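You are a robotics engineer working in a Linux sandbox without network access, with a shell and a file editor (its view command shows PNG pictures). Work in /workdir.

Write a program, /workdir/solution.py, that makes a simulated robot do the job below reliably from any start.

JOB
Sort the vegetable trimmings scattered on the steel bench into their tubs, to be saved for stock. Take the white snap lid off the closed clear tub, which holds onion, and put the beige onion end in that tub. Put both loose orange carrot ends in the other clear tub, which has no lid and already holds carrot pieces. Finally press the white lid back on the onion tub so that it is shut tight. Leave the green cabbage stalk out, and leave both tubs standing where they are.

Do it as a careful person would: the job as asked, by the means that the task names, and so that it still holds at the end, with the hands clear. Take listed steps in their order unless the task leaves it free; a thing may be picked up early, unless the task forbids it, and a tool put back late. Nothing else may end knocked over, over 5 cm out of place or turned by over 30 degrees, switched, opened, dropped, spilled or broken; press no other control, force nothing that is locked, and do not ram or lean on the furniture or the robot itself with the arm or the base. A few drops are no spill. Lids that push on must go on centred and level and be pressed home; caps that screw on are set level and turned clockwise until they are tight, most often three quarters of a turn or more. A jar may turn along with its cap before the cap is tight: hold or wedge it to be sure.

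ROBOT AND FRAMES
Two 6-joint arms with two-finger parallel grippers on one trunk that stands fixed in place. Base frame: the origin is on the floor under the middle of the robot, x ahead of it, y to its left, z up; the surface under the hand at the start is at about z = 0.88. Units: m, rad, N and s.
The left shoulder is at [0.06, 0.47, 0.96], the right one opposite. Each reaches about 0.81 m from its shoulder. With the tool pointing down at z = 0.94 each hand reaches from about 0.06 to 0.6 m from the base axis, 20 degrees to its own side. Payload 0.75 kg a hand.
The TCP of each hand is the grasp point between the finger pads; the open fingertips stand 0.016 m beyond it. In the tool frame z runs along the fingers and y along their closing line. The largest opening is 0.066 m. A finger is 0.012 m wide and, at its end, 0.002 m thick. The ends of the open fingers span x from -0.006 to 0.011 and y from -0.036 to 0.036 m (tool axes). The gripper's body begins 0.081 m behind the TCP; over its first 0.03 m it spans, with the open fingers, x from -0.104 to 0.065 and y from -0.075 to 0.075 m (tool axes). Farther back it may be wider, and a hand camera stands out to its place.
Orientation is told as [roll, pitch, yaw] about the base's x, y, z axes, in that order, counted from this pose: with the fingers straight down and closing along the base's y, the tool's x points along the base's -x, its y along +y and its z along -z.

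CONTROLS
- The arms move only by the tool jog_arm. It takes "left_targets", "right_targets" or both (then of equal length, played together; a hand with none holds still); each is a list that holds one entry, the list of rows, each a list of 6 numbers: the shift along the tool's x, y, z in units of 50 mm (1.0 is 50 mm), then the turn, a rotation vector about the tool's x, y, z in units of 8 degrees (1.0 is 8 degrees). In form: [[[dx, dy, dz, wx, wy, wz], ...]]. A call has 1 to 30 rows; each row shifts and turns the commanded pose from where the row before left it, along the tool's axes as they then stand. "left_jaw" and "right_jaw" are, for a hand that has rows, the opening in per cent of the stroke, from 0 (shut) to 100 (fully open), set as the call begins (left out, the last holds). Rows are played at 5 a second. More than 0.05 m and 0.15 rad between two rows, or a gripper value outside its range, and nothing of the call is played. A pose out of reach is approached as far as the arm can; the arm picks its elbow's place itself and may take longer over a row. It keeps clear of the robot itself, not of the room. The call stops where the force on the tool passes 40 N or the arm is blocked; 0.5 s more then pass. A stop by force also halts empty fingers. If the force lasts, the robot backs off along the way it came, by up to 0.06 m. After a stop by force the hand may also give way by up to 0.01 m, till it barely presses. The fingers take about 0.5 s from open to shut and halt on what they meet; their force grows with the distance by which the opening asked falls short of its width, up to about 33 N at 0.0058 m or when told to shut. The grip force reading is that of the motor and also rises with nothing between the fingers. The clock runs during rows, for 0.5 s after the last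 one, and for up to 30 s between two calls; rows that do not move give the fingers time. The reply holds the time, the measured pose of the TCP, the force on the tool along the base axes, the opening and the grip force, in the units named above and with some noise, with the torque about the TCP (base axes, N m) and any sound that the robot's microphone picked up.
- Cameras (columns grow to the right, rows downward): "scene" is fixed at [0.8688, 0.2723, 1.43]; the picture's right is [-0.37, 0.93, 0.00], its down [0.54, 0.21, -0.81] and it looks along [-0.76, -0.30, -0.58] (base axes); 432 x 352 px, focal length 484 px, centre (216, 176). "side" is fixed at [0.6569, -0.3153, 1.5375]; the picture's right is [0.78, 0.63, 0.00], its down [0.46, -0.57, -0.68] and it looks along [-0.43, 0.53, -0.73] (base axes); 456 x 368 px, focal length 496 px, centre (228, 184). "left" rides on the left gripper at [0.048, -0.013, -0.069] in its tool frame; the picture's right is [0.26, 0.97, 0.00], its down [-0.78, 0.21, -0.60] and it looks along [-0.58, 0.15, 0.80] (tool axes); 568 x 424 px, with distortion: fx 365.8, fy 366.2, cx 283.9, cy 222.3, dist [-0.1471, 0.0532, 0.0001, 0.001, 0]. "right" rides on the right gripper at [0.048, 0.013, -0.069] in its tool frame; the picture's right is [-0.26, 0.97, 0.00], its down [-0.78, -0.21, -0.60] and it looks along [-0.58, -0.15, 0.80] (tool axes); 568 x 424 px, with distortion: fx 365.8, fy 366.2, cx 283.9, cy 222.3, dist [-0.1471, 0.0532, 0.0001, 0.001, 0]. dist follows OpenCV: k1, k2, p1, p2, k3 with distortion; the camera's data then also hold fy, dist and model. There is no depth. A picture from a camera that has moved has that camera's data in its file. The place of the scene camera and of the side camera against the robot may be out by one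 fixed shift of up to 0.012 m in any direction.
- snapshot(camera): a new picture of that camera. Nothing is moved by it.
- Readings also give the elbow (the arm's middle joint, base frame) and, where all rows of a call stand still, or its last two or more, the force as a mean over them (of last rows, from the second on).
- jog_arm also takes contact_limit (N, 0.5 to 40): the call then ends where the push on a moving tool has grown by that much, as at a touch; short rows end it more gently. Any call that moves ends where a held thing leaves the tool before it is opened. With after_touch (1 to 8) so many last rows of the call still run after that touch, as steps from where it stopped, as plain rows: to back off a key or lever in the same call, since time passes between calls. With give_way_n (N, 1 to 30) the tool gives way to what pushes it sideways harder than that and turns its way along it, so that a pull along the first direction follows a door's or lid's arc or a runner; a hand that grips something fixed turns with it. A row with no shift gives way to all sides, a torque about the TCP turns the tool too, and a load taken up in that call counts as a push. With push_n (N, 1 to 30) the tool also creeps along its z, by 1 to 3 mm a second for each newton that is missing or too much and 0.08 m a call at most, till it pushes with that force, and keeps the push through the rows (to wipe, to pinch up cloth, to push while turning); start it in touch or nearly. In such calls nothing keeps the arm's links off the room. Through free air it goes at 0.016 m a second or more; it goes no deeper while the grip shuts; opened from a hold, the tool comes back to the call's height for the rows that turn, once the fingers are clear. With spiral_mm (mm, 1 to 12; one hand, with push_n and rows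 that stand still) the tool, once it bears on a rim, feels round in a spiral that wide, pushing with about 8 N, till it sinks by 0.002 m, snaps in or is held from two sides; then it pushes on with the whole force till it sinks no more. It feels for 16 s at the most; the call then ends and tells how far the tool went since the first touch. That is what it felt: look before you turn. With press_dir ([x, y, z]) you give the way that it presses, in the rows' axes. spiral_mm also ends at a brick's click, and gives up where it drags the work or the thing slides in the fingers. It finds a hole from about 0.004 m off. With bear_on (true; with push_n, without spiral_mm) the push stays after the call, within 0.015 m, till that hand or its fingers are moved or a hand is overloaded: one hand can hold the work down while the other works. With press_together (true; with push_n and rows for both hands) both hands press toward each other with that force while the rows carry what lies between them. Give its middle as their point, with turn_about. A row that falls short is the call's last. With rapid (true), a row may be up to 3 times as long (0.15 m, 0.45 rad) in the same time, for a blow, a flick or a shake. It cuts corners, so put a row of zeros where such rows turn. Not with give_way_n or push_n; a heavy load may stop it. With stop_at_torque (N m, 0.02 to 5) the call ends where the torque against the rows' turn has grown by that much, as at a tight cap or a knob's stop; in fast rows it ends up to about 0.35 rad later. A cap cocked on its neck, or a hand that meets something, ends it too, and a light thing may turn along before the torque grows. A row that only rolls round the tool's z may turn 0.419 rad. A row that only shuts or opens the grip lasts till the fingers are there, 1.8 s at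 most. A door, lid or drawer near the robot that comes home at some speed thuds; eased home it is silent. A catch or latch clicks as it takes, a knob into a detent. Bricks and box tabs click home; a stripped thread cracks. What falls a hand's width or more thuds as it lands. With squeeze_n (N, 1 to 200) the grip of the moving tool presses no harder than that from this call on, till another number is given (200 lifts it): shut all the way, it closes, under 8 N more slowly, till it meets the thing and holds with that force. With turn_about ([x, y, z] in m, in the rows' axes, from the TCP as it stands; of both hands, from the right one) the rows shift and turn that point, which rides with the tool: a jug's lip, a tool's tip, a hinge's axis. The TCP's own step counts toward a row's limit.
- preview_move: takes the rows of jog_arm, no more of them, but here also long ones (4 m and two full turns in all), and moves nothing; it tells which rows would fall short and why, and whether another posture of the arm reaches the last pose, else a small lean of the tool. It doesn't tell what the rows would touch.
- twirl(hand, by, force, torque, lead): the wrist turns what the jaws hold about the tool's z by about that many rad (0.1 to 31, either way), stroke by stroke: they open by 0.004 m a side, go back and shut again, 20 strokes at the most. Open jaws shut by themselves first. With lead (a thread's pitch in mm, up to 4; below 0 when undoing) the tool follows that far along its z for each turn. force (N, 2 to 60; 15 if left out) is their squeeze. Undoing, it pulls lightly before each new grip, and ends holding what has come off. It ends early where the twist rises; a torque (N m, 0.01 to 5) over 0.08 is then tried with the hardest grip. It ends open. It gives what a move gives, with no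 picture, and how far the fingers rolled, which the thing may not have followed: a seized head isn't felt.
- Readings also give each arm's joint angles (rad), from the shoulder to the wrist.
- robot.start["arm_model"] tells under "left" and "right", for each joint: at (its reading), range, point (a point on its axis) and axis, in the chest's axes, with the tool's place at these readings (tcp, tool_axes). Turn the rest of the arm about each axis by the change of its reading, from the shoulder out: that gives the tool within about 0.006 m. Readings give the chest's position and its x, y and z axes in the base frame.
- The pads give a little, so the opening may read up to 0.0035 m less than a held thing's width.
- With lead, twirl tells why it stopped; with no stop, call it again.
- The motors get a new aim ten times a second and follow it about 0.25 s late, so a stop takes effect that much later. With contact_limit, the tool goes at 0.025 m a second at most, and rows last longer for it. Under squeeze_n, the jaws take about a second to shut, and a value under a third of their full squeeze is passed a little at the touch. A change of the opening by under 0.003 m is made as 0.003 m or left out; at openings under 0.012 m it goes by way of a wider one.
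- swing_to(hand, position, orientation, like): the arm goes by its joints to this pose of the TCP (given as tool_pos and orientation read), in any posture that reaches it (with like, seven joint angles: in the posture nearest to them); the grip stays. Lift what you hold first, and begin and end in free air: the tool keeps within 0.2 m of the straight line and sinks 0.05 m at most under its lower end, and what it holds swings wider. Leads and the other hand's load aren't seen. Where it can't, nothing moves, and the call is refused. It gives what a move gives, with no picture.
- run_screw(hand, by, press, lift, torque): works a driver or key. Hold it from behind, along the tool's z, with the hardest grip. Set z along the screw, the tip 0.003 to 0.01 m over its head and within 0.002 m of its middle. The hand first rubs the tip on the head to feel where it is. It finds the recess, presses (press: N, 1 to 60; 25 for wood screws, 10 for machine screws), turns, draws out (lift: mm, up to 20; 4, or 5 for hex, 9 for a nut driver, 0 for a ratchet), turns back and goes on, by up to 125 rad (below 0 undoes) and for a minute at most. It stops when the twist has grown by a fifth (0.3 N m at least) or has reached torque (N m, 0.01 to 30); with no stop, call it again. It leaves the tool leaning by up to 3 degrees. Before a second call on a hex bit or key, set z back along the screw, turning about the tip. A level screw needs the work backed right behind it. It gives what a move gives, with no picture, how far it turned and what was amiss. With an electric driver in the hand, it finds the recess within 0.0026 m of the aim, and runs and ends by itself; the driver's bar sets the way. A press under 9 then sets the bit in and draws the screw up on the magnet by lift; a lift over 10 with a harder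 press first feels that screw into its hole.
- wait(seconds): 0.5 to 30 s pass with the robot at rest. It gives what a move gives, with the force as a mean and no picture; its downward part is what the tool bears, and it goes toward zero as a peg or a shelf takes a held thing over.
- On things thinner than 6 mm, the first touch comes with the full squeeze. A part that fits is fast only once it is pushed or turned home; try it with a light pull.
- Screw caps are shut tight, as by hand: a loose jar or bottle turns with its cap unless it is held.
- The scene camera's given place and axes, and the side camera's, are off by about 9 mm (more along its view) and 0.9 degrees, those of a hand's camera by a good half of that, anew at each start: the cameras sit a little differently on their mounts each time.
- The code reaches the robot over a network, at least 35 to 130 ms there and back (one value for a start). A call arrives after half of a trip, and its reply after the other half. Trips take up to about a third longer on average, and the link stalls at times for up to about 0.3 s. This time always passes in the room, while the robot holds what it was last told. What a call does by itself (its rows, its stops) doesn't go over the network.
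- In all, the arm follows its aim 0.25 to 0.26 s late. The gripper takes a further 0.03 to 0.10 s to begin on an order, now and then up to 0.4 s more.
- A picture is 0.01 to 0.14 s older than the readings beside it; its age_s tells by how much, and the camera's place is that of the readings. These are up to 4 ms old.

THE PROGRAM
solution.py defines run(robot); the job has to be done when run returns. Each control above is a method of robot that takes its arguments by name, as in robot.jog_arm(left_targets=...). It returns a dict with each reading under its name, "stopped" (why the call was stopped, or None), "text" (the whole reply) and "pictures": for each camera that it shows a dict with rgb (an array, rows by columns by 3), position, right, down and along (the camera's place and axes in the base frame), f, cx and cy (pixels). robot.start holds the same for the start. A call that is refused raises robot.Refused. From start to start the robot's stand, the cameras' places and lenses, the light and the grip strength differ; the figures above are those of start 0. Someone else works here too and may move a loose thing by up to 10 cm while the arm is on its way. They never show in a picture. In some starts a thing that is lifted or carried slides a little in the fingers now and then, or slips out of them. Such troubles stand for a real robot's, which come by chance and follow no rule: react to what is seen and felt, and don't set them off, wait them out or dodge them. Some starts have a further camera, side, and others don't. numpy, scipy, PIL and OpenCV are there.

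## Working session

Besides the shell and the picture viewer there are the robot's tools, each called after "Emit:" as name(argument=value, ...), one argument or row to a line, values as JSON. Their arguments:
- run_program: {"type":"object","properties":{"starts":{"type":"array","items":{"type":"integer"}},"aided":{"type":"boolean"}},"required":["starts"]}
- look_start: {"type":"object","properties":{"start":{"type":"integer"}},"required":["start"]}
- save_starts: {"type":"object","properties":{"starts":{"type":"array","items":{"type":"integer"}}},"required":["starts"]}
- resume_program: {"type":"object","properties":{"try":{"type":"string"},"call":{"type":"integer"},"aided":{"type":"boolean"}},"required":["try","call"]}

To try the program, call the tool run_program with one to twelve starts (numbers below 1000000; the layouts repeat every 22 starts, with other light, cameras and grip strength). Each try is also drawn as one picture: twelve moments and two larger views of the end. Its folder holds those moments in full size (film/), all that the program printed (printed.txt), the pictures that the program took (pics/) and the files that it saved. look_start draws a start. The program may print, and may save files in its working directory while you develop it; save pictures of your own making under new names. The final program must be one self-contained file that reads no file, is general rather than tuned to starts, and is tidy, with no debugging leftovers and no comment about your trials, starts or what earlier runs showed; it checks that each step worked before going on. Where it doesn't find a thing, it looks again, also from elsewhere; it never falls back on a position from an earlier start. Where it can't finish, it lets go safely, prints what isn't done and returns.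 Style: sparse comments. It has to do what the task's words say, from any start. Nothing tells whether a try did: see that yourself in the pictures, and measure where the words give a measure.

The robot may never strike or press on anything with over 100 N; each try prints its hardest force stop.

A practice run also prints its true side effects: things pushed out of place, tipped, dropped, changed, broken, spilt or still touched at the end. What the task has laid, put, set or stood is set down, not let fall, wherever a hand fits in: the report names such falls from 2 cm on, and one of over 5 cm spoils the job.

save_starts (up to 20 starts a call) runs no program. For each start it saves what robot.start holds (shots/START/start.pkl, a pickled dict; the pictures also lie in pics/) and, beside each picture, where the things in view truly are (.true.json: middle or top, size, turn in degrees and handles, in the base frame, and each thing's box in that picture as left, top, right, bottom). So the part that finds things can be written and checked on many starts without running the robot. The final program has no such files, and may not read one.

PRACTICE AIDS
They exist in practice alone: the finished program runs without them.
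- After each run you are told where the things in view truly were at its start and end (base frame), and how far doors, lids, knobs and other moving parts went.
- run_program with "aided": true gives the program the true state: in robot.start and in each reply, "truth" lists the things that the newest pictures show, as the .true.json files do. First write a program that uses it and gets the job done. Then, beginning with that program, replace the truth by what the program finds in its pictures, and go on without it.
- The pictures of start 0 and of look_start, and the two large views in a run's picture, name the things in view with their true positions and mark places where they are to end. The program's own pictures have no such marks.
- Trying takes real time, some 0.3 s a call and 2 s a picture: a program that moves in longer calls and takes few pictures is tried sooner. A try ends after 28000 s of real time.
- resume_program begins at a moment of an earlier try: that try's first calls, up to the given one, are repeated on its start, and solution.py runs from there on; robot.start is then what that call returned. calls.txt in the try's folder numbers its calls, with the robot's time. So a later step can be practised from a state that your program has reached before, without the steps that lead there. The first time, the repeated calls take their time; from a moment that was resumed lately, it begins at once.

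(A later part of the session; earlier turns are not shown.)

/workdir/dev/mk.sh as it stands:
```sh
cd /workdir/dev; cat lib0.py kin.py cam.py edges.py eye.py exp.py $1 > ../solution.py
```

```bash
cd /workdir/src && wc -l *.py && cat mk.sh && cat a_base.py b_arm.py
```

```text
   71 a_base.py
  134 b_arm.py
  105 c_cam.py
  158 d_round.py
  122 e_pieces.py
   79 f_rig.py
  442 g_job.py
    6 x0.py
   16 x1.py
    4 x2.py
   24 x3.py
   17 x4.py
   19 x5.py
   20 x6.py
   42 z_dev.py
 1259 total
cd /workdir/src; cat [a-w]_*.py $1 z_dev.py > ../solution.py
"""Sorts the vegetable trimmings into their tubs and shuts the onion tub again."""
import itertools

import cv2
import numpy as np
from scipy.optimize import least_squares
from scipy.spatial.transform import Rotation

BENCH = .88
RIM = BENCH + .082
LID_Z = BENCH + .081
TUB_R, LID_R = .057, .061
UP = np.array([0., 0., 1.])
TIP = np.array([.0032, 0., .016])
OPEN = .066


class Failed(Exception):
    pass


def unit(v):
    return np.asarray(v, float) / np.linalg.norm(v)


def turn(v):
    return Rotation.from_rotvec(np.asarray(v, float)).as_matrix()


def turn_vector(R):
    return Rotation.from_matrix(R).as_rotvec()


def tilted(t):
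    t = np.asarray(t, float)
    return turn(np.concatenate([t, 0 * t[..., :1]], -1))


def squared_up(M):
    u, _, v = np.linalg.svd(M)
    return u @ v


def heading(az):
    return np.array([np.cos(np.radians(az)), np.sin(np.radians(az)), 0.])


def bearing(v):
    return np.degrees(np.arctan2(v[1], v[0]))


def apart(a, b):
    return np.hypot(a[0] - b[0], a[1] - b[1])


def at_height(p, z):
    return np.array([p[0], p[1], z])


def pointing(az, dip, roll=0.):
    """Tool axes with the fingers along az and dip degrees below level; at roll 0 they close level."""
    z = heading(az) * np.cos(np.radians(dip)) - UP * np.sin(np.radians(dip))
    y = heading(az + 90)
    return np.column_stack([np.cross(y, z), y, z]) @ turn(UP * np.radians(roll))


def tool_reading(reply, name):
    R = Rotation.from_euler('xyz', reply[name + '_orientation']).as_matrix() @ np.diag([-1., 1., -1.])
    return np.array(reply[name + '_tool_pos']), R


class Arm:
    """One arm's kinematics. Its true joint angles are the read ones plus `offset`."""

    STIFFNESS = np.array([120., 230., 230., 70., 60., 30.])
    DEAD_BAND = np.array([[4, -4], [36, 4], [15, -3], [6, -5], [12, -2], [5, -5]]) / 1000.

    def __init__(self, start, name):
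        model, chest = start['arm_model'][name], np.array(start['chest position'])
        self.name, self.side = name, 1 if name == 'left' else -1
        self.joints = [i for i, axis in enumerate(model['axis']) if any(axis)]
        self.home = np.array(model['at'])[self.joints]
        self.limits = np.array(model['range'])[self.joints]
        self.points = np.array(model['point'])[self.joints] + chest
        self.axes = np.array([unit(model['axis'][i]) for i in self.joints])
        self.tcp, self.tool = np.array(model['tcp']) + chest, squared_up(np.array(model['tool_axes']).T)
        self.shoulder = self.points[1]
        self.offset, self.lag, self.load = np.zeros(6), self.DEAD_BAND.copy(), np.zeros(6)
        self.held = None
        self.take_readings(start)
        self.command = self.read.copy()
        self.eye = Eye(start['pictures'][name], *tool_reading(start, name))

    def take_readings(self, reply):
        angles = np.array(reply[self.name + '_joint angles'])[self.joints]
        self.read = self.solve(*tool_reading(reply, self.name), angles, margin=-.1)[0]
        self.width = reply[self.name + '_width']

    @property
    def q(self):
        return self.read + self.offset

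    def pose(self, q=None):
        return self.chain(self.q if q is None else q)[:2]

    def chain(self, q):
        R, t, axes, points = np.eye(3), np.zeros(3), [], []
        for axis, point, step in zip(self.axes, self.points, turn(self.axes * (q - self.home)[:, None])):
            axes.append(R @ axis)
            points.append(R @ point + t)
            R, t = R @ step, R @ (point - step @ point) + t
        p, axes, points = R @ self.tcp + t, np.array(axes), np.array(points)
        return p, R @ self.tool, np.vstack([np.cross(axes, p - points).T, axes.T]), points

    def solve(self, p, R, q, margin=.06):
        for _ in range(50):
            now, axes, J, _ = self.chain(q)
            miss = np.r_[p - now, .3 * turn_vector(R @ axes.T)]
            if np.linalg.norm(miss) < 1e-5:
                break
            J[3:] *= .3
            step = np.linalg.solve(J.T @ J + 1e-5 * np.eye(6), J.T @ miss)
            q = np.clip(q + step / max(1, np.abs(step).max() / .4), self.limits[:, 0] + margin, self.limits[:, 1] - margin)
        return q, np.linalg.norm(miss)

    def stretch(self, p, R):
        """Distance from shoulder to wrist. The force reading grows steeply as the arm straightens."""
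        return np.linalg.norm(p + R @ self.tool.T @ (self.points[4] - self.tcp) - self.shoulder)

    def posture(self, p, R):
        """Joint angles for a pose with the elbow up and the wrist bent down, or None."""
        waist = -np.radians(bearing(p - .24 * R[:, 2] - self.shoulder))
        for forearm in (0., 1.6, -1.6):
            q = np.array([waist, .3, 1.3, forearm, 1.3, 0.])
            axes = self.pose(q)[1]
            q[5] = np.clip(np.arctan2(axes[:, 0] @ R[:, 1] - axes[:, 1] @ R[:, 0],
                                      axes[:, 0] @ R[:, 0] + axes[:, 1] @ R[:, 1]), -2.9, 2.9)
            q, miss = self.solve(p, R, q, margin=.1)
            if miss < 1e-4 and q[4] > .25 and abs(q[3]) < 2.4:
                return q
        return None

    def line(self, p, R, step=.025, rows=None, start=None, about=TIP):
        q = self.q if start is None else start
        p0, R0 = self.pose(q)
        w = turn_vector(R0.T @ R)
        rows = rows or int(np.ceil(max(np.linalg.norm(p - p0) / step, np.linalg.norm(w) / .1, 1)))
        path = []
        for s in np.arange(1, rows + 1) / rows:
            axes = R0 @ turn(w * s)
            q = self.solve((p0 + R0 @ about) * (1 - s) + (p + R @ about) * s - axes @ about, axes, q)[0]
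            path.append(q)
        return path

    def sweep(self, q):
        """A path by the joints, raised where the hand would pass low over the tubs."""
        rows = int(np.ceil(max(np.abs((q - self.q) / [.06, .06, .08, .12, .11, .13]).max(), 1)))
        path, hand = list(np.linspace(self.q, q, rows + 1)), hand_points(self.width)
        poses = [self.pose(q) for q in path]
        low = [p[2] + (hand @ R[2]).min() for p, R in poses]
        for i, (p, R) in enumerate(poses):
            floor = min(RIM + .04, low[0] + .015 * i, low[-1] + .015 * (rows - i))
            if low[i] < floor:
                path[i] = self.solve(p + UP * (floor - low[i]), R, path[i])[0]
        return path[1:]

    def give(self, q, load):
        _, R, J, _ = self.chain(q)
        return J.T @ np.r_[load[:3], np.cross(R @ load[3:], load[:3])] / self.STIFFNESS

    def rows(self, path, loads):
        """Rows along a joint path, led by each joint's dead band and by its give under the loads
        (each a force in base axes and its point in tool axes)."""
        lag = self.read - self.command + self.give(self.q, self.load)
        last, self.way, rows = self.q, np.zeros(6, int), []
        p0, R0 = self.pose(self.command)
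        for i, (q, load) in enumerate(zip(path, loads)):
            moved = np.abs(q - last) > .001
            ahead = np.where(moved, q, path[min(i + 3, len(path) - 1)]) - last
            self.way = np.where(np.abs(ahead) > .001, np.sign(ahead), self.way).astype(int)
            last = np.where(moved, q, last)
            lag = np.choose(self.way + 1, [self.lag[:, 0], lag, self.lag[:, 1]])
            self.command = q - self.offset - lag + self.give(q, load)
            p, R = self.pose(self.command)
            w = turn_vector(R0.T @ R)
            n = int(np.ceil(max(np.linalg.norm(p - p0) / .048, np.linalg.norm(w) / .145, 1)))
            rows += [[*((R0 @ turn(w * j / n)).T @ (p - p0) / n / .05), *(np.degrees(w) / n / 8)] for j in range(n)]
            p0, R0 = p, R
        self.load, self.far = load, np.abs(path[-1] - self.q).max() > .15
        return rows

    def learn_lag(self):
        for j in np.nonzero(self.way)[0]:
            edge = int(self.way[j] > 0)
            self.lag[j, slice(None) if self.far else edge] += self.read[j] - self.command[j] - self.lag[j, edge]

    def lower_tip(self):
        """The lower fingertip, in tool axes, of a hand that lies on its side."""
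        return TIP + [0, self.side * self.width / 2, 0]

    def fingertip(self):
        p, R = self.pose()
        return p + R @ self.lower_tip()
```

```bash
cd /workdir/src && cat c_cam.py d_round.py
```

```text
def sample(image, uv):
    grid = np.asarray(uv, np.float32).reshape(-1, uv.shape[-2], 2)
    values = [cv2.remap(image, grid[i:i + 30000], None, cv2.INTER_LINEAR, borderMode=cv2.BORDER_REPLICATE)
              for i in range(0, len(grid), 30000)]
    return np.concatenate(values).reshape(uv.shape[:-1] + image.shape[2:])


def find_edges(image, uv, normals, reach, sign):
    """Strongest step along each normal (sign 1: brighter outward, 0: either) and its strength."""
    t = np.arange(-reach - 1, reach + 1.01, .5)
    v = sample(image, uv[:, None] + t[None, :, None] * normals[:, None])
    g, t, k = v[:, 4:] - v[:, :-4], t[2:-2], np.arange(len(uv))
    g = np.where(sign == 0, np.abs(g), np.maximum(sign * g, .3 * np.abs(g)))
    i = np.clip(np.argmax(g * (1 - .4 * (t / reach) ** 2), 1), 1, len(t) - 2)
    a, b, c = g[k, i - 1], g[k, i], g[k, i + 1]
    fine = np.clip(.5 * (a - c) / np.minimum(a - 2 * b + c, -1e-6), -1, 1)
    return uv + (t[i] + .5 * fine)[:, None] * normals, b


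class Camera:
    def __init__(self, picture):
        self.rgb = picture['rgb']
        self.p = np.array(picture['position'], float)
        self.R = squared_up(np.column_stack([picture['right'], picture['down'], picture['along']]))
        self.K = np.array([[picture['f'], 0, picture['cx']], [0, picture.get('fy', picture['f']), picture['cy']], [0, 0, 1.]])
        self.dist = np.array(picture.get('dist', np.zeros(5)), float)
        self.light = np.log(self.rgb.astype(np.float32).mean(2) + 20)

    def project(self, points):
        c = (np.asarray(points, float) - self.p) @ self.R
        x, y = np.moveaxis(np.clip(c[..., :2] / np.maximum(c[..., 2:], 1e-3), -3, 3), -1, 0)
        k1, k2, p1, p2, k3 = self.dist
        r2 = x * x + y * y
        gain = 1 + r2 * (k1 + r2 * (k2 + r2 * k3))
        bent = [x * gain + 2 * p1 * x * y + p2 * (r2 + 2 * x * x), y * gain + p1 * (r2 + 2 * y * y) + 2 * p2 * x * y]
        return np.stack(bent, -1) * np.diag(self.K)[:2] + self.K[:2, 2]

    def outward(self, points, along, inside):
        """Pixels of outline points and their normals, pointing away from the inside points."""
        uv = self.project(points)
        n = (self.project(points + along * 1e-4) - uv)[:, ::-1] * [-1, 1]
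        n /= np.linalg.norm(n, axis=1, keepdims=True) + 1e-12
        return uv, n * np.where(((uv - self.project(inside)) * n).sum(1) < 0, -1, 1)[:, None]


class Eye:
    """The hand camera's place on the tool, corrected by the outline of the open fingers."""

    def __init__(self, picture, p, R):
        cam = Camera(picture)
        p0, R0 = R.T @ (cam.p - p), R.T @ cam.R
        points, along, inside = [], [], []
        for s in (-1, 1):
            a, b = np.array([-.0017, s * OPEN / 2, .016]), np.array([.0082, s * OPEN / 2, .016])
            edges = ((a, b - a, 8), (a, .025 * np.array([-.343, s * .09, -1]), 12),
                     (b + [0, s * .002, 0], .022 * np.array([.209, s * .41, -1]), 12))
            for origin, span, n in edges:
                points += list(origin + span * np.linspace(.12, .87, n)[:, None])
                along += [unit(span)] * n
                inside += [[.002, s * (OPEN / 2 + .002), .006]] * n
        points, along, inside = np.array(points), np.array(along), np.array(inside)

        def placed(x):
            cam.p, cam.R = p0 + x[:3], turn(x[3:]) @ R0
            return cam

        grey = cv2.GaussianBlur(cam.rgb.astype(np.float32).mean(2), (0, 0), .8)
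        light, x = np.log(grey + 8), np.zeros(6)
        n = placed(x).outward(points, along, inside)[1]
        shifts = np.array(list(itertools.product(np.arange(-.0135, .0136, .0015), repeat=3)))
        uv = cam.project(points[None] - shifts[:, None])
        x[:3] = shifts[np.argmax(np.clip(sample(light, uv + 4 * n) - sample(light, uv - 4 * n), -.5, .8).mean(1))]
        for reach in (8, 4, 3):
            uv, n = placed(x).outward(points, along, inside)
            edge, strength = find_edges(grey, uv, n, reach, 1)
            fit = least_squares(lambda x: np.r_[((placed(x).project(points) - edge) * n).sum(1) * (strength > 8) / .3,
                                                x / np.repeat([.006, .005], 3)], x, loss='soft_l1', x_scale=.005)
            x = fit.x
        self.quality = np.mean((np.abs(fit.fun[:len(points)]) < 3) & (strength > 8))
        self.p, self.R = placed(x).p, cam.R


class View(Camera):
    """A hand camera's picture; `free` marks the pixels that the fingers and what they hold leave open."""

    def __init__(self, picture, arm):
        super().__init__(picture)
        self.arm, self.read = arm, arm.read.copy()
        self.p, self.R = arm.eye.p, arm.eye.R
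        free = np.ones(self.light.shape, np.uint8)
        for s, span in itertools.product((-1, 1), ((0, .025), (.025, .05), (.05, .062))):
            corners = np.array([[x, s * (arm.width / 2 + y), .017 - back] for back in span
                                for x in (-.003 - .35 * back, .009 + .25 * back) for y in (.09 * back - .001, .003 + .45 * back)])
            cv2.fillConvexPoly(free, cv2.convexHull(self.project(corners).astype(np.int32)), 0)
        if arm.held is not None:
            cv2.fillConvexPoly(free, cv2.convexHull(self.project(arm.held).astype(np.int32)), 0)
        self.free = cv2.erode(free, np.ones((5, 5)), borderValue=0, borderType=cv2.BORDER_CONSTANT).astype(np.float32)
        self.place()

    def place(self, offset=None):
        p, R = self.arm.pose(self.read + (self.arm.offset if offset is None else offset))
        self.p, self.R = p + R @ self.arm.eye.p, R @ self.arm.eye.R
        return self


# Round shapes about the middle of a seated lid. A ring is: radius, height, the side of it that shows,
# contrast (-1: darker outward, 0: either), weight in the search, weight in the last fit.
SKIRT = (.0597, -.0037, 'near', -1, 1, 1)
LID = dict(rings=[SKIRT, (.0597, .005, 'far', -1, 1, 1), (.0597, .0048, 'near', -1, .6, 0), (.0548, .005, 'far', 1, .6, 0)],
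           wall=None, probes=[(.0597, .005)], white=True)
SHUT_TUB = dict(LID, rings=LID['rings'] + [(.0497, -.0784, 'near', 0, .5, .5)], wall=(.0495, -.0784, .0557, -.005))
OPEN_TUB = dict(rings=[(.0565, .001, 'both', 0, 1, 1), (.0494, -.0784, 'far', -1, 1, 1), (.0497, -.0784, 'near', 0, 1, 1)],
                wall=SHUT_TUB['wall'], probes=[(.0565, .001), (.0494, -.0784)], white=False)
CIRCLE = np.array([heading(a) for a in range(0, 360, 5)])


def outline(view, shape, centre, tilt):
    """Points on the shape's outline (own axes), their normals in the picture, and contrast and weights."""
    axes = tilted(tilt)
    eye, parts = (view.p - centre) @ axes, []
    for r, h, side, *weights in shape['rings']:
        facing = (CIRCLE @ eye - r) / np.linalg.norm(eye)
        shown = {'near': facing > .03, 'far': (facing < -.03) & (eye[2] > h + .002), 'both': np.abs(facing) > .03}[side]
        for e in CIRCLE[shown]:
            inside = e * r if side == 'near' and h < 0 else UP * (h + {'near': .004, 'far': -.004, 'both': 0}[side])
            parts.append([e * r + UP * h, np.cross(UP, e), inside, weights])
    if shape['wall']:
        r0, h0, r1, h1 = shape['wall']
        cosine = (r0 + (r1 - r0) * (eye[2] - h0) / (h1 - h0)) / max(np.hypot(*eye[:2]), 1e-6)
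        for s in (-1, 1) if abs(cosine) < .95 else ():
            e = heading(bearing(eye) + s * np.degrees(np.arccos(cosine)))
            low, span = e * r0 + UP * h0, e * (r1 - r0) + UP * (h1 - h0)
            parts += [[low + span * t, unit(span), UP * (low + span * t)[2], (0, .5, .5)] for t in np.linspace(.08, .8, 9)]
    points, along, inside, weights = np.array(parts).transpose(1, 0, 2)
    return points, view.outward(centre + points @ axes.T, along @ axes.T, centre + inside @ axes.T)[1], weights


def contrast(step, sign):
    return np.where(sign == 0, np.tanh(np.abs(step) / .047), np.maximum(np.tanh(sign * step / .07), .5 * np.tanh(np.abs(step) / .07)))


def unevenness(view, centres):
    """Spread of the brightness over level lids at these centres."""
    uv = view.project(centres + np.r_[CIRCLE[::4] * .044, CIRCLE[::9] * .024] + UP * .003)
    seen, light = sample(view.free, uv) + 1e-6, sample(cv2.GaussianBlur(view.light, (0, 0), 1.5), uv)
    mean = np.average(light, 1, seen)
    return np.sqrt(np.average((light - mean[:, None]) ** 2, 1, seen))


class Fit:
    """The pose of a round shape that best matches a view, near a guess with the given spreads."""

    def __init__(self, view, shape, centre, spread, tilt_spread, tilt=(0, 0), tries=14):
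        self.view, self.shape = view, shape
        self.guess, self.spread = np.r_[centre, tilt], np.r_[np.ones(3) * spread, tilt_spread, tilt_spread]
        self.sharp = cv2.GaussianBlur(view.light, (0, 0), .8)
        poses = [self.hunt(shape, tries)]
        if SKIRT in shape['rings']:
            in_shade = dict(shape, rings=[ring for ring in shape['rings'] if ring is not SKIRT])
            poses.append(self.hunt(in_shade, tries))
        x = self.settle(shape, max(poses, key=self.merit), (3, 2, 2), 2)
        self.centre, self.tilt = x[:3], x[3:]
        self.good = self.share > .58 and len(self.points) >= 24

    def hunt(self, shape, tries):
        noise, best, scatter = np.random.default_rng(0).standard_normal((2000, 5)), self.guess, np.eye(5)
        for blur, reaches, count in ((3, (12, 8, 5, 3), tries), (1.5, (4, 3), 6), (1.2, (3, 3), 4)):
            poses, image = best + noise @ scatter.T * self.spread, cv2.GaussianBlur(self.view.light, (0, 0), blur)
            scores = self.score(poses, outline(self.view, shape, best[:3], best[3:]), image, 1.6 * blur)
            poses = [self.settle(shape, x, reaches, 1) for x in [best, *poses[np.argsort(-scores)[:count]]]]
            best = max(poses, key=lambda x: self.sharp_score(shape, x))
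            scatter = np.linalg.cholesky(np.linalg.inv(self.sensitivity / blur ** 2 + np.eye(5)))
        return best

    def merit(self, x):
        return self.sharp_score(self.shape, self.settle(self.shape, x, (3, 2, 2), 2)) + 60 * self.share

    def sharp_score(self, shape, x):
        return self.score(x[None], outline(self.view, shape, x[:3], x[3:]), self.sharp, 1.2)[0]

    def misses(self, centre):
        """How many pixels the found edges lie off an upright shape at this centre."""
        return ((self.view.project(centre + self.points) - self.edges) * self.normals).sum(1)

    def pixels(self, poses, points):
        return self.view.project(poses[:, None, :3] + np.einsum('nij,pj->npi', tilted(poses[:, 3:]), points))

    def score(self, poses, shape, image, gap):
        points, normals, weights = shape
        uv = self.pixels(poses, points)
        value = contrast(sample(image, uv + gap * normals) - sample(image, uv - gap * normals), weights[:, 0])
        seen = sample(self.view.free, uv)
        return (value * seen + .45 * (1 - seen)) @ weights[:, 1] - .5 * (((poses - self.guess) / self.spread) ** 2).sum(1)

    def settle(self, shape, x, reaches, column):
        points, normals, weights = outline(self.view, shape, x[:3], x[3:])
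        for reach in reaches:
            uv = self.pixels(x + np.r_[np.zeros((1, 5)), np.diag(self.spread) * .01], points)
            J = ((uv[1:] - uv[0]) * normals).sum(2).T * 100
            edges, strength = find_edges(self.sharp, uv[0], normals, reach, weights[:, :1] * (reach > 2.5))
            miss, step = ((edges - uv[0]) * normals).sum(1), np.zeros(5)
            seen = (sample(self.view.free, uv[0]) > .99) & (weights[:, column] > 0)
            for scale in (reach, reach / 2, reach / 4):
                w = seen * weights[:, column] * np.clip(strength / .05, 0, 1) / max(.6, reach / 4) ** 2
                w = w / (1 + ((miss - J @ step) / scale) ** 2)
                step = np.linalg.solve(J.T @ (J * w[:, None]) + np.eye(5), J.T @ (w * miss) + (self.guess - x) / self.spread)
            x = x + step * self.spread
        self.sensitivity = J.T @ J / len(J)
        kept = seen & (np.abs(miss - J @ step) < max(.9, .25 / np.linalg.norm(x[:3] - self.view.p))) & (strength > .012)
        self.share = kept.sum() / max(seen.sum(), 1)
        self.points, self.normals, self.edges = points[kept], normals[kept], edges[kept]
        return x


def search(view, shape, z=LID_Z, count=3):
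    """The best few fits of an upright shape anywhere within reach on the bench."""
    grid = np.stack(np.meshgrid(np.arange(.18, .66, .003), np.arange(-.5, .6, .003), [z], indexing='ij'), -1)[:, :, 0]
    shown = sample(view.free, view.project(grid)) > 0
    if not shown.any():
        return []
    centres, votes = grid[shown][:, None], 0
    image = cv2.GaussianBlur(view.light, (0, 0), 2)
    slope = np.dstack(np.gradient(image)[::-1])
    for r, h in shape['probes']:
        uv = view.project(centres + CIRCLE[::2] * r + UP * h)
        along = np.roll(uv, 1, 1) - np.roll(uv, -1, 1)
        along /= np.linalg.norm(along, axis=2, keepdims=True) + 1e-9
        g = sample(slope, uv)
        power = (g ** 2).sum(2)
        votes += ((power - 2 * (g * along).sum(2) ** 2) / (power + .005 ** 2) * sample(view.free, uv)).mean(1)
    if shape['white']:
        votes -= 4 * unevenness(view, centres)
    total = np.zeros(shown.shape, np.float32)
    total[shown] = votes
    peaks = (total == cv2.dilate(total, np.ones((13, 13)))) & (total > .15)
    fits = [Fit(view, shape, c, .008, .04, tries=6) for c in grid[peaks][np.argsort(-total[peaks])[:count]]]
    fits = [f for f in fits if f.good and not (shape['white'] and unevenness(view, f.centre[None, None])[0] > .06)]
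    return sorted(fits, key=lambda f: -f.share * len(f.points))


def calibrate(arms, groups):
    """Finds the joint offsets at which all fits of a group show one upright thing; returns the things' centres."""
    spread = np.radians([1., .7, .8, 2.5, 2., 2.5])
    first = np.array([at_height(group[-1].centre, LID_Z) for group in groups])

    def unpack(x):
        return {arm: x[6 * i:6 * i + 6] * spread for i, arm in enumerate(arms)}, first + x[12:].reshape(-1, 3) * [.05, .05, .001]

    def misses(x):
        offsets, centres = unpack(x)
        for fit in itertools.chain(*groups):
            fit.view.place(offsets[fit.view.arm])
        pixels = np.concatenate([fit.misses(centre) for group, centre in zip(groups, centres) for fit in group]) / 1.5
        return np.r_[.6 * pixels / (1 + pixels ** 2) ** .25, x]

    x = least_squares(misses, np.r_[np.concatenate([arm.offset / spread for arm in arms]), np.zeros(first.size)]).x
    misses(x)
    offsets, centres = unpack(x)
    for arm in arms:
        arm.offset = offsets[arm]
    return centres
```

```bash
cd /workdir/src && cat e_pieces.py f_rig.py
```

```text
def log_colour(view):
    return np.log(cv2.GaussianBlur(view.rgb.astype(np.float32), (0, 0), 1) + 8)


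def white_of(fit):
    uv = fit.view.project(fit.centre + CIRCLE * .035 + UP * .003)
    return np.median(sample(log_colour(fit.view), uv)[sample(fit.view.free, uv) > 0], 0)


class Piece:
    def __init__(self, kind, points, whole, redness):
        self.kind, self.whole, self.redness, self.centre = kind, whole, redness, points.mean(0)
        self.points = points[::9] - self.centre
        self.across = bearing(np.linalg.eigh(np.cov(points[:, :2].T))[1][:, 0])

    def width(self, az):
        return np.ptp(self.points @ heading(az))


def find_pieces(view, white, tubs):
    """Trimmings in a view, by colour and size on a map of the bench with 1 mm cells."""
    grid = np.stack(np.meshgrid(np.arange(.14, .68, .001), np.arange(-.35, .65, .001), [BENCH + .01], indexing='ij'), -1)[:, :, 0]
    uv = view.project(grid)
    r, g, b = np.moveaxis(sample(log_colour(view), uv) - white, -1, 0)
    red, yellow, seen = r - g, g - b, sample(view.free, uv) > .99
    plain = seen.copy()
    for tub, h in itertools.product(tubs, np.linspace(BENCH + .01, RIM, 8)):
        crossing = grid + (view.p - grid) * (h - grid[0, 0, 2]) / (view.p[2] - grid[0, 0, 2])
        plain &= np.linalg.norm(crossing[..., :2] - tub[:2], axis=-1) > TUB_R - .004
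    colours = dict(carrot=(red > .25) & (yellow > .27), onion=(red > 0) & (red < .22) & (yellow > .125) & (yellow < .4),
                   cabbage=(red <= 0) & (yellow > .125) & (yellow < .4))
    disc, pieces = cv2.getStructuringElement(cv2.MORPH_ELLIPSE, (9, 9)), []
    bright_yellow = cv2.erode(((red < .22) & (yellow > .42) & seen).astype(np.uint8), disc)
    mirrored_yellow = cv2.dilate(bright_yellow, disc, iterations=4) > 0
    for kind, mask in colours.items():
        mask = cv2.morphologyEx((mask & seen).astype(np.uint8), cv2.MORPH_OPEN, disc)
        count, labels = cv2.connectedComponents(cv2.morphologyEx(mask, cv2.MORPH_CLOSE, disc))
        for label in range(1, count):
            blob = (labels == label).astype(np.uint8)
            around = cv2.dilate(blob, disc) > 0
            points, whole = grid[blob > 0], plain[around].all()
            if not (450 if whole else 200) < len(points) < 3600:
                continue
            ring = (cv2.dilate(blob, disc, iterations=2) > around) & seen
            if not ring.any() or np.median(yellow[blob > 0]) < np.percentile(yellow[ring], 40) + .08:
                continue
            if kind != 'carrot' and mirrored_yellow[blob > 0].any():
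                continue
            pieces.append(Piece(kind, points, whole, np.median(red[blob > 0])))
    return [piece for piece in pieces if min(apart(piece.centre, tub) for tub in tubs) > TUB_R]


def hand_points(width):
    fingers = [[x, s * (width / 2 + .002 + .45 * min(back, .065)), .016 - back] for s in (-1, 1) for back in np.arange(0, .09, .005)
               for x in (-.002 - .35 * min(back, .065), .003, .008 + .25 * min(back, .065))]
    rail = itertools.product((-.03, 0, .03), np.linspace(-.075, .075, 7), (-.081, -.111))
    mount = itertools.product(np.linspace(-.104, .065, 9), (-.04, 0, .04), (-.081, -.111))
    camera = itertools.product((.035, .065), (-.035, 0, .035), (-.062,))
    return np.array([*fingers, *rail, *mount, *camera])


def clearance(points, solids=(), inside=None):
    """Least gap from a set of points to upright cylinders (centre, radius, top) and to the wall of the tub it reaches into."""
    gaps = [np.ones(points.shape[:-1])]
    for centre, radius, top in solids:
        out, over = np.linalg.norm(points[..., :2] - centre[:2], axis=-1) - radius, points[..., 2] - top
        gaps.append(np.where((out > 0) & (over > 0), np.hypot(out, over), np.maximum(out, over)))
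    if inside is not None:
        over = points[..., 2] - RIM
        room = TUB_R - .002 + .085 * np.minimum(over, 0) - np.linalg.norm(points[..., :2] - inside[:2], axis=-1)
        gaps.append(np.where((room > 0) & (over > 0), np.hypot(room, over), np.maximum(room, over)))
    return np.min(gaps, (0, -1))


def excess(value, limit, scale):
    return (np.maximum(value - limit, 0) / scale) ** 2


def cheapest(arm, options):
    """The first reachable of (cost, p, R, ...) by cost, counting the arm's stretch and the turn of the hand."""
    now = arm.pose()[1]
    costs = [cost + excess(arm.stretch(p, R), .525, .018) + .3 * np.linalg.norm(turn_vector(R.T @ now)) for cost, p, R, *_ in options]
    for i in np.argsort(costs)[:150]:
        _, p, R, *rest = options[i]
        q = arm.posture(p, R)
        if q is not None and arm.solve(p + way_out(R) * .1, R, q)[1] < 1e-4 and abs(q[5]) < 2.7:
            note('plan', round(costs[i], 1), round(options[i][0], 1), 'lean', round(np.degrees(np.arccos(-R[2, 2]))), 'z', p[2], 'stretch', arm.stretch(p, R))
            return p, R, *rest
    raise Failed('no hand pose reaches there')


def way_out(R):
    return unit(.5 * UP - R[:, 2])


def plan_grasp(arm, piece, solids):
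    options = []
    for twist, flip, lean, cant in itertools.product((0, -15, 15, -30, 30, -50, 50), (0, 180), range(-40, 41, 10), (0, -8, 8, -18, 18)):
        opening = min(OPEN, piece.width(piece.across + twist) + .028)
        R = pointing(piece.across + twist + flip - 90, 90 - lean) @ turn([np.radians(cant), 0, 0])
        points = hand_points(opening) @ R.T
        p = at_height(piece.centre, BENCH + .003 - points[:, 2].min())
        p[:2] -= R[:2, 2] * (p[2] - piece.centre[2]) / -R[2, 2] + R[:2, 0] * TIP[0]
        gap = min(clearance(p + points + way_out(R) * back, solids) for back in (0, .03, .06))
        options.append(((twist / 20) ** 2 + (lean / 25) ** 2 + (cant / 7) ** 2 + excess(-gap, -.012, .004), p, R, opening))
    return cheapest(arm, options)


def plan_release(arm, tub, solids):
    """A hand pose that holds the piece as low in the tub as the fingers fit."""
    options, hand = [], hand_points(arm.width + .008)
    spots = np.array(list(itertools.product(np.arange(-.024, .025, .006), np.arange(-.024, .025, .006), np.arange(0, .035, .005))))
    for lean, roll, skew in itertools.product(range(5, 41, 5), range(-180, 180, 30), (-20, 0, 20)):
        R = pointing(bearing(tub - arm.shoulder) + skew, 90 - lean, roll)
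        fingers, piece = hand @ R.T, arm.held @ R.T
        p = at_height(tub, BENCH + .016 - piece[:, 2].min()) + spots
        cost = excess(-clearance(p[:, None] + fingers, solids, tub), -.009, .002) + excess(-clearance(p[:, None] + piece, (), tub), -.007, .002)
        cost += ((p[:, 2] + piece[:, 2].mean() - BENCH - .02) / .012) ** 2 + (spots[:, :2] ** 2).sum(1) / .025 ** 2
        options.append((cost.min(), p[cost.argmin()], R))
    return cheapest(arm, options)


class Rig:
    """Both arms: moves, pictures and what was heard."""

    def __init__(self, robot):
        self.robot = robot
        self.left, self.right = self.arms = Arm(robot.start, 'left'), Arm(robot.start, 'right')
        self.sounds = ''

    def play(self, paths, jaw=None, loads=None, touching=False, hold=0, **options):
        """Plays joint paths together; False if the robot stopped short."""
        rows = {arm: arm.rows(path, loads[arm] if loads else np.zeros((len(path), 6))) for arm, path in paths.items()}
        count = max(map(len, rows.values())) + hold
        for first in range(0, count, 30):
            for arm in rows:
                options[arm.name + '_targets'] = [(rows[arm] + [[0.] * 6] * count)[first:min(first + 30, count)]]
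                if jaw is not None:
                    options[arm.name + '_jaw'] = float(np.clip(100 * jaw / OPEN, 0, 100))
            reply = self.robot.jog_arm(**options)
            self.sounds += ' '.join(line for line in reply['text'].split('\n') if line.startswith('heard'))
            for arm in self.arms:
                arm.take_readings(reply)
            if reply['stopped']:
                for arm in rows:
                    arm.load, arm.lag = np.zeros(6), arm.DEAD_BAND.copy()
                    arm.command = arm.read - ('measured one' not in reply['stopped']) * arm.DEAD_BAND.mean(1)
                return False
        if not touching and not loads:
            for arm in rows:
                arm.learn_lag()
        return True

    def move(self, arm, p, R, step=.025, tries=1, **options):
        for _ in range(tries):
            if not self.play({arm: arm.line(p, R, step)}, **options):
                return False
            if np.linalg.norm(arm.pose()[0] - p) < .0015:
                break
        return True

    def shift(self, arm, by, **options):
        p, R = arm.pose()
        return self.move(arm, p + by, R, **options)

    def grip(self, arm, jaw, hold=4, **options):
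        return self.play({arm: [arm.q]}, jaw=jaw, hold=hold, touching=True, **options)

    def press(self, arm, p, R, force, point=TIP):
        return self.play({arm: arm.line(p, R, rows=2)}, loads={arm: [np.r_[force, point]] * 2})

    def travel(self, arm, p, R, **options):
        q = arm.posture(p, R)
        if q is None:
            raise Failed(f'the {arm.name} arm cannot reach where it has to go')
        if not self.play({arm: arm.sweep(q)}, **options):
            self.shift(arm, UP * .03)
            if not self.play({arm: arm.sweep(q)}, **options):
                raise Failed(f'the {arm.name} arm is blocked')

    def park(self, arm):
        az = -20 * arm.side
        self.travel(arm, at_height(arm.shoulder, BENCH + .27) + heading(az) * .26, pointing(az, 90), jaw=OPEN)

    def look(self, arm):
        picture = self.robot.snapshot(camera=arm.name)['pictures'][arm.name]
        if arm.eye.quality < .7 and arm.width > OPEN - .001:
            arm.eye = max(arm.eye, Eye(picture, *arm.pose(arm.read)), key=lambda eye: eye.quality)
        return View(picture, arm)

    def look_at(self, arm, target, distance, dip=90, roll=0, skew=0):
        """A picture with the target clear of the fingers; the tool leans as far as the reach needs."""
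        sight = arm.eye.R @ unit([0, -.3, 1])
        for lean in range(0, 50, 5):
            R = pointing(bearing(target - arm.shoulder) + skew * arm.side, dip - lean, -roll * arm.side)
            p = target - R @ (sight * distance + arm.eye.p)
            if arm.stretch(p, R) < .53 and arm.posture(p, R) is not None:
                self.travel(arm, p, R, jaw=OPEN if arm.held is None else None)
                return self.look(arm)
        return None
```

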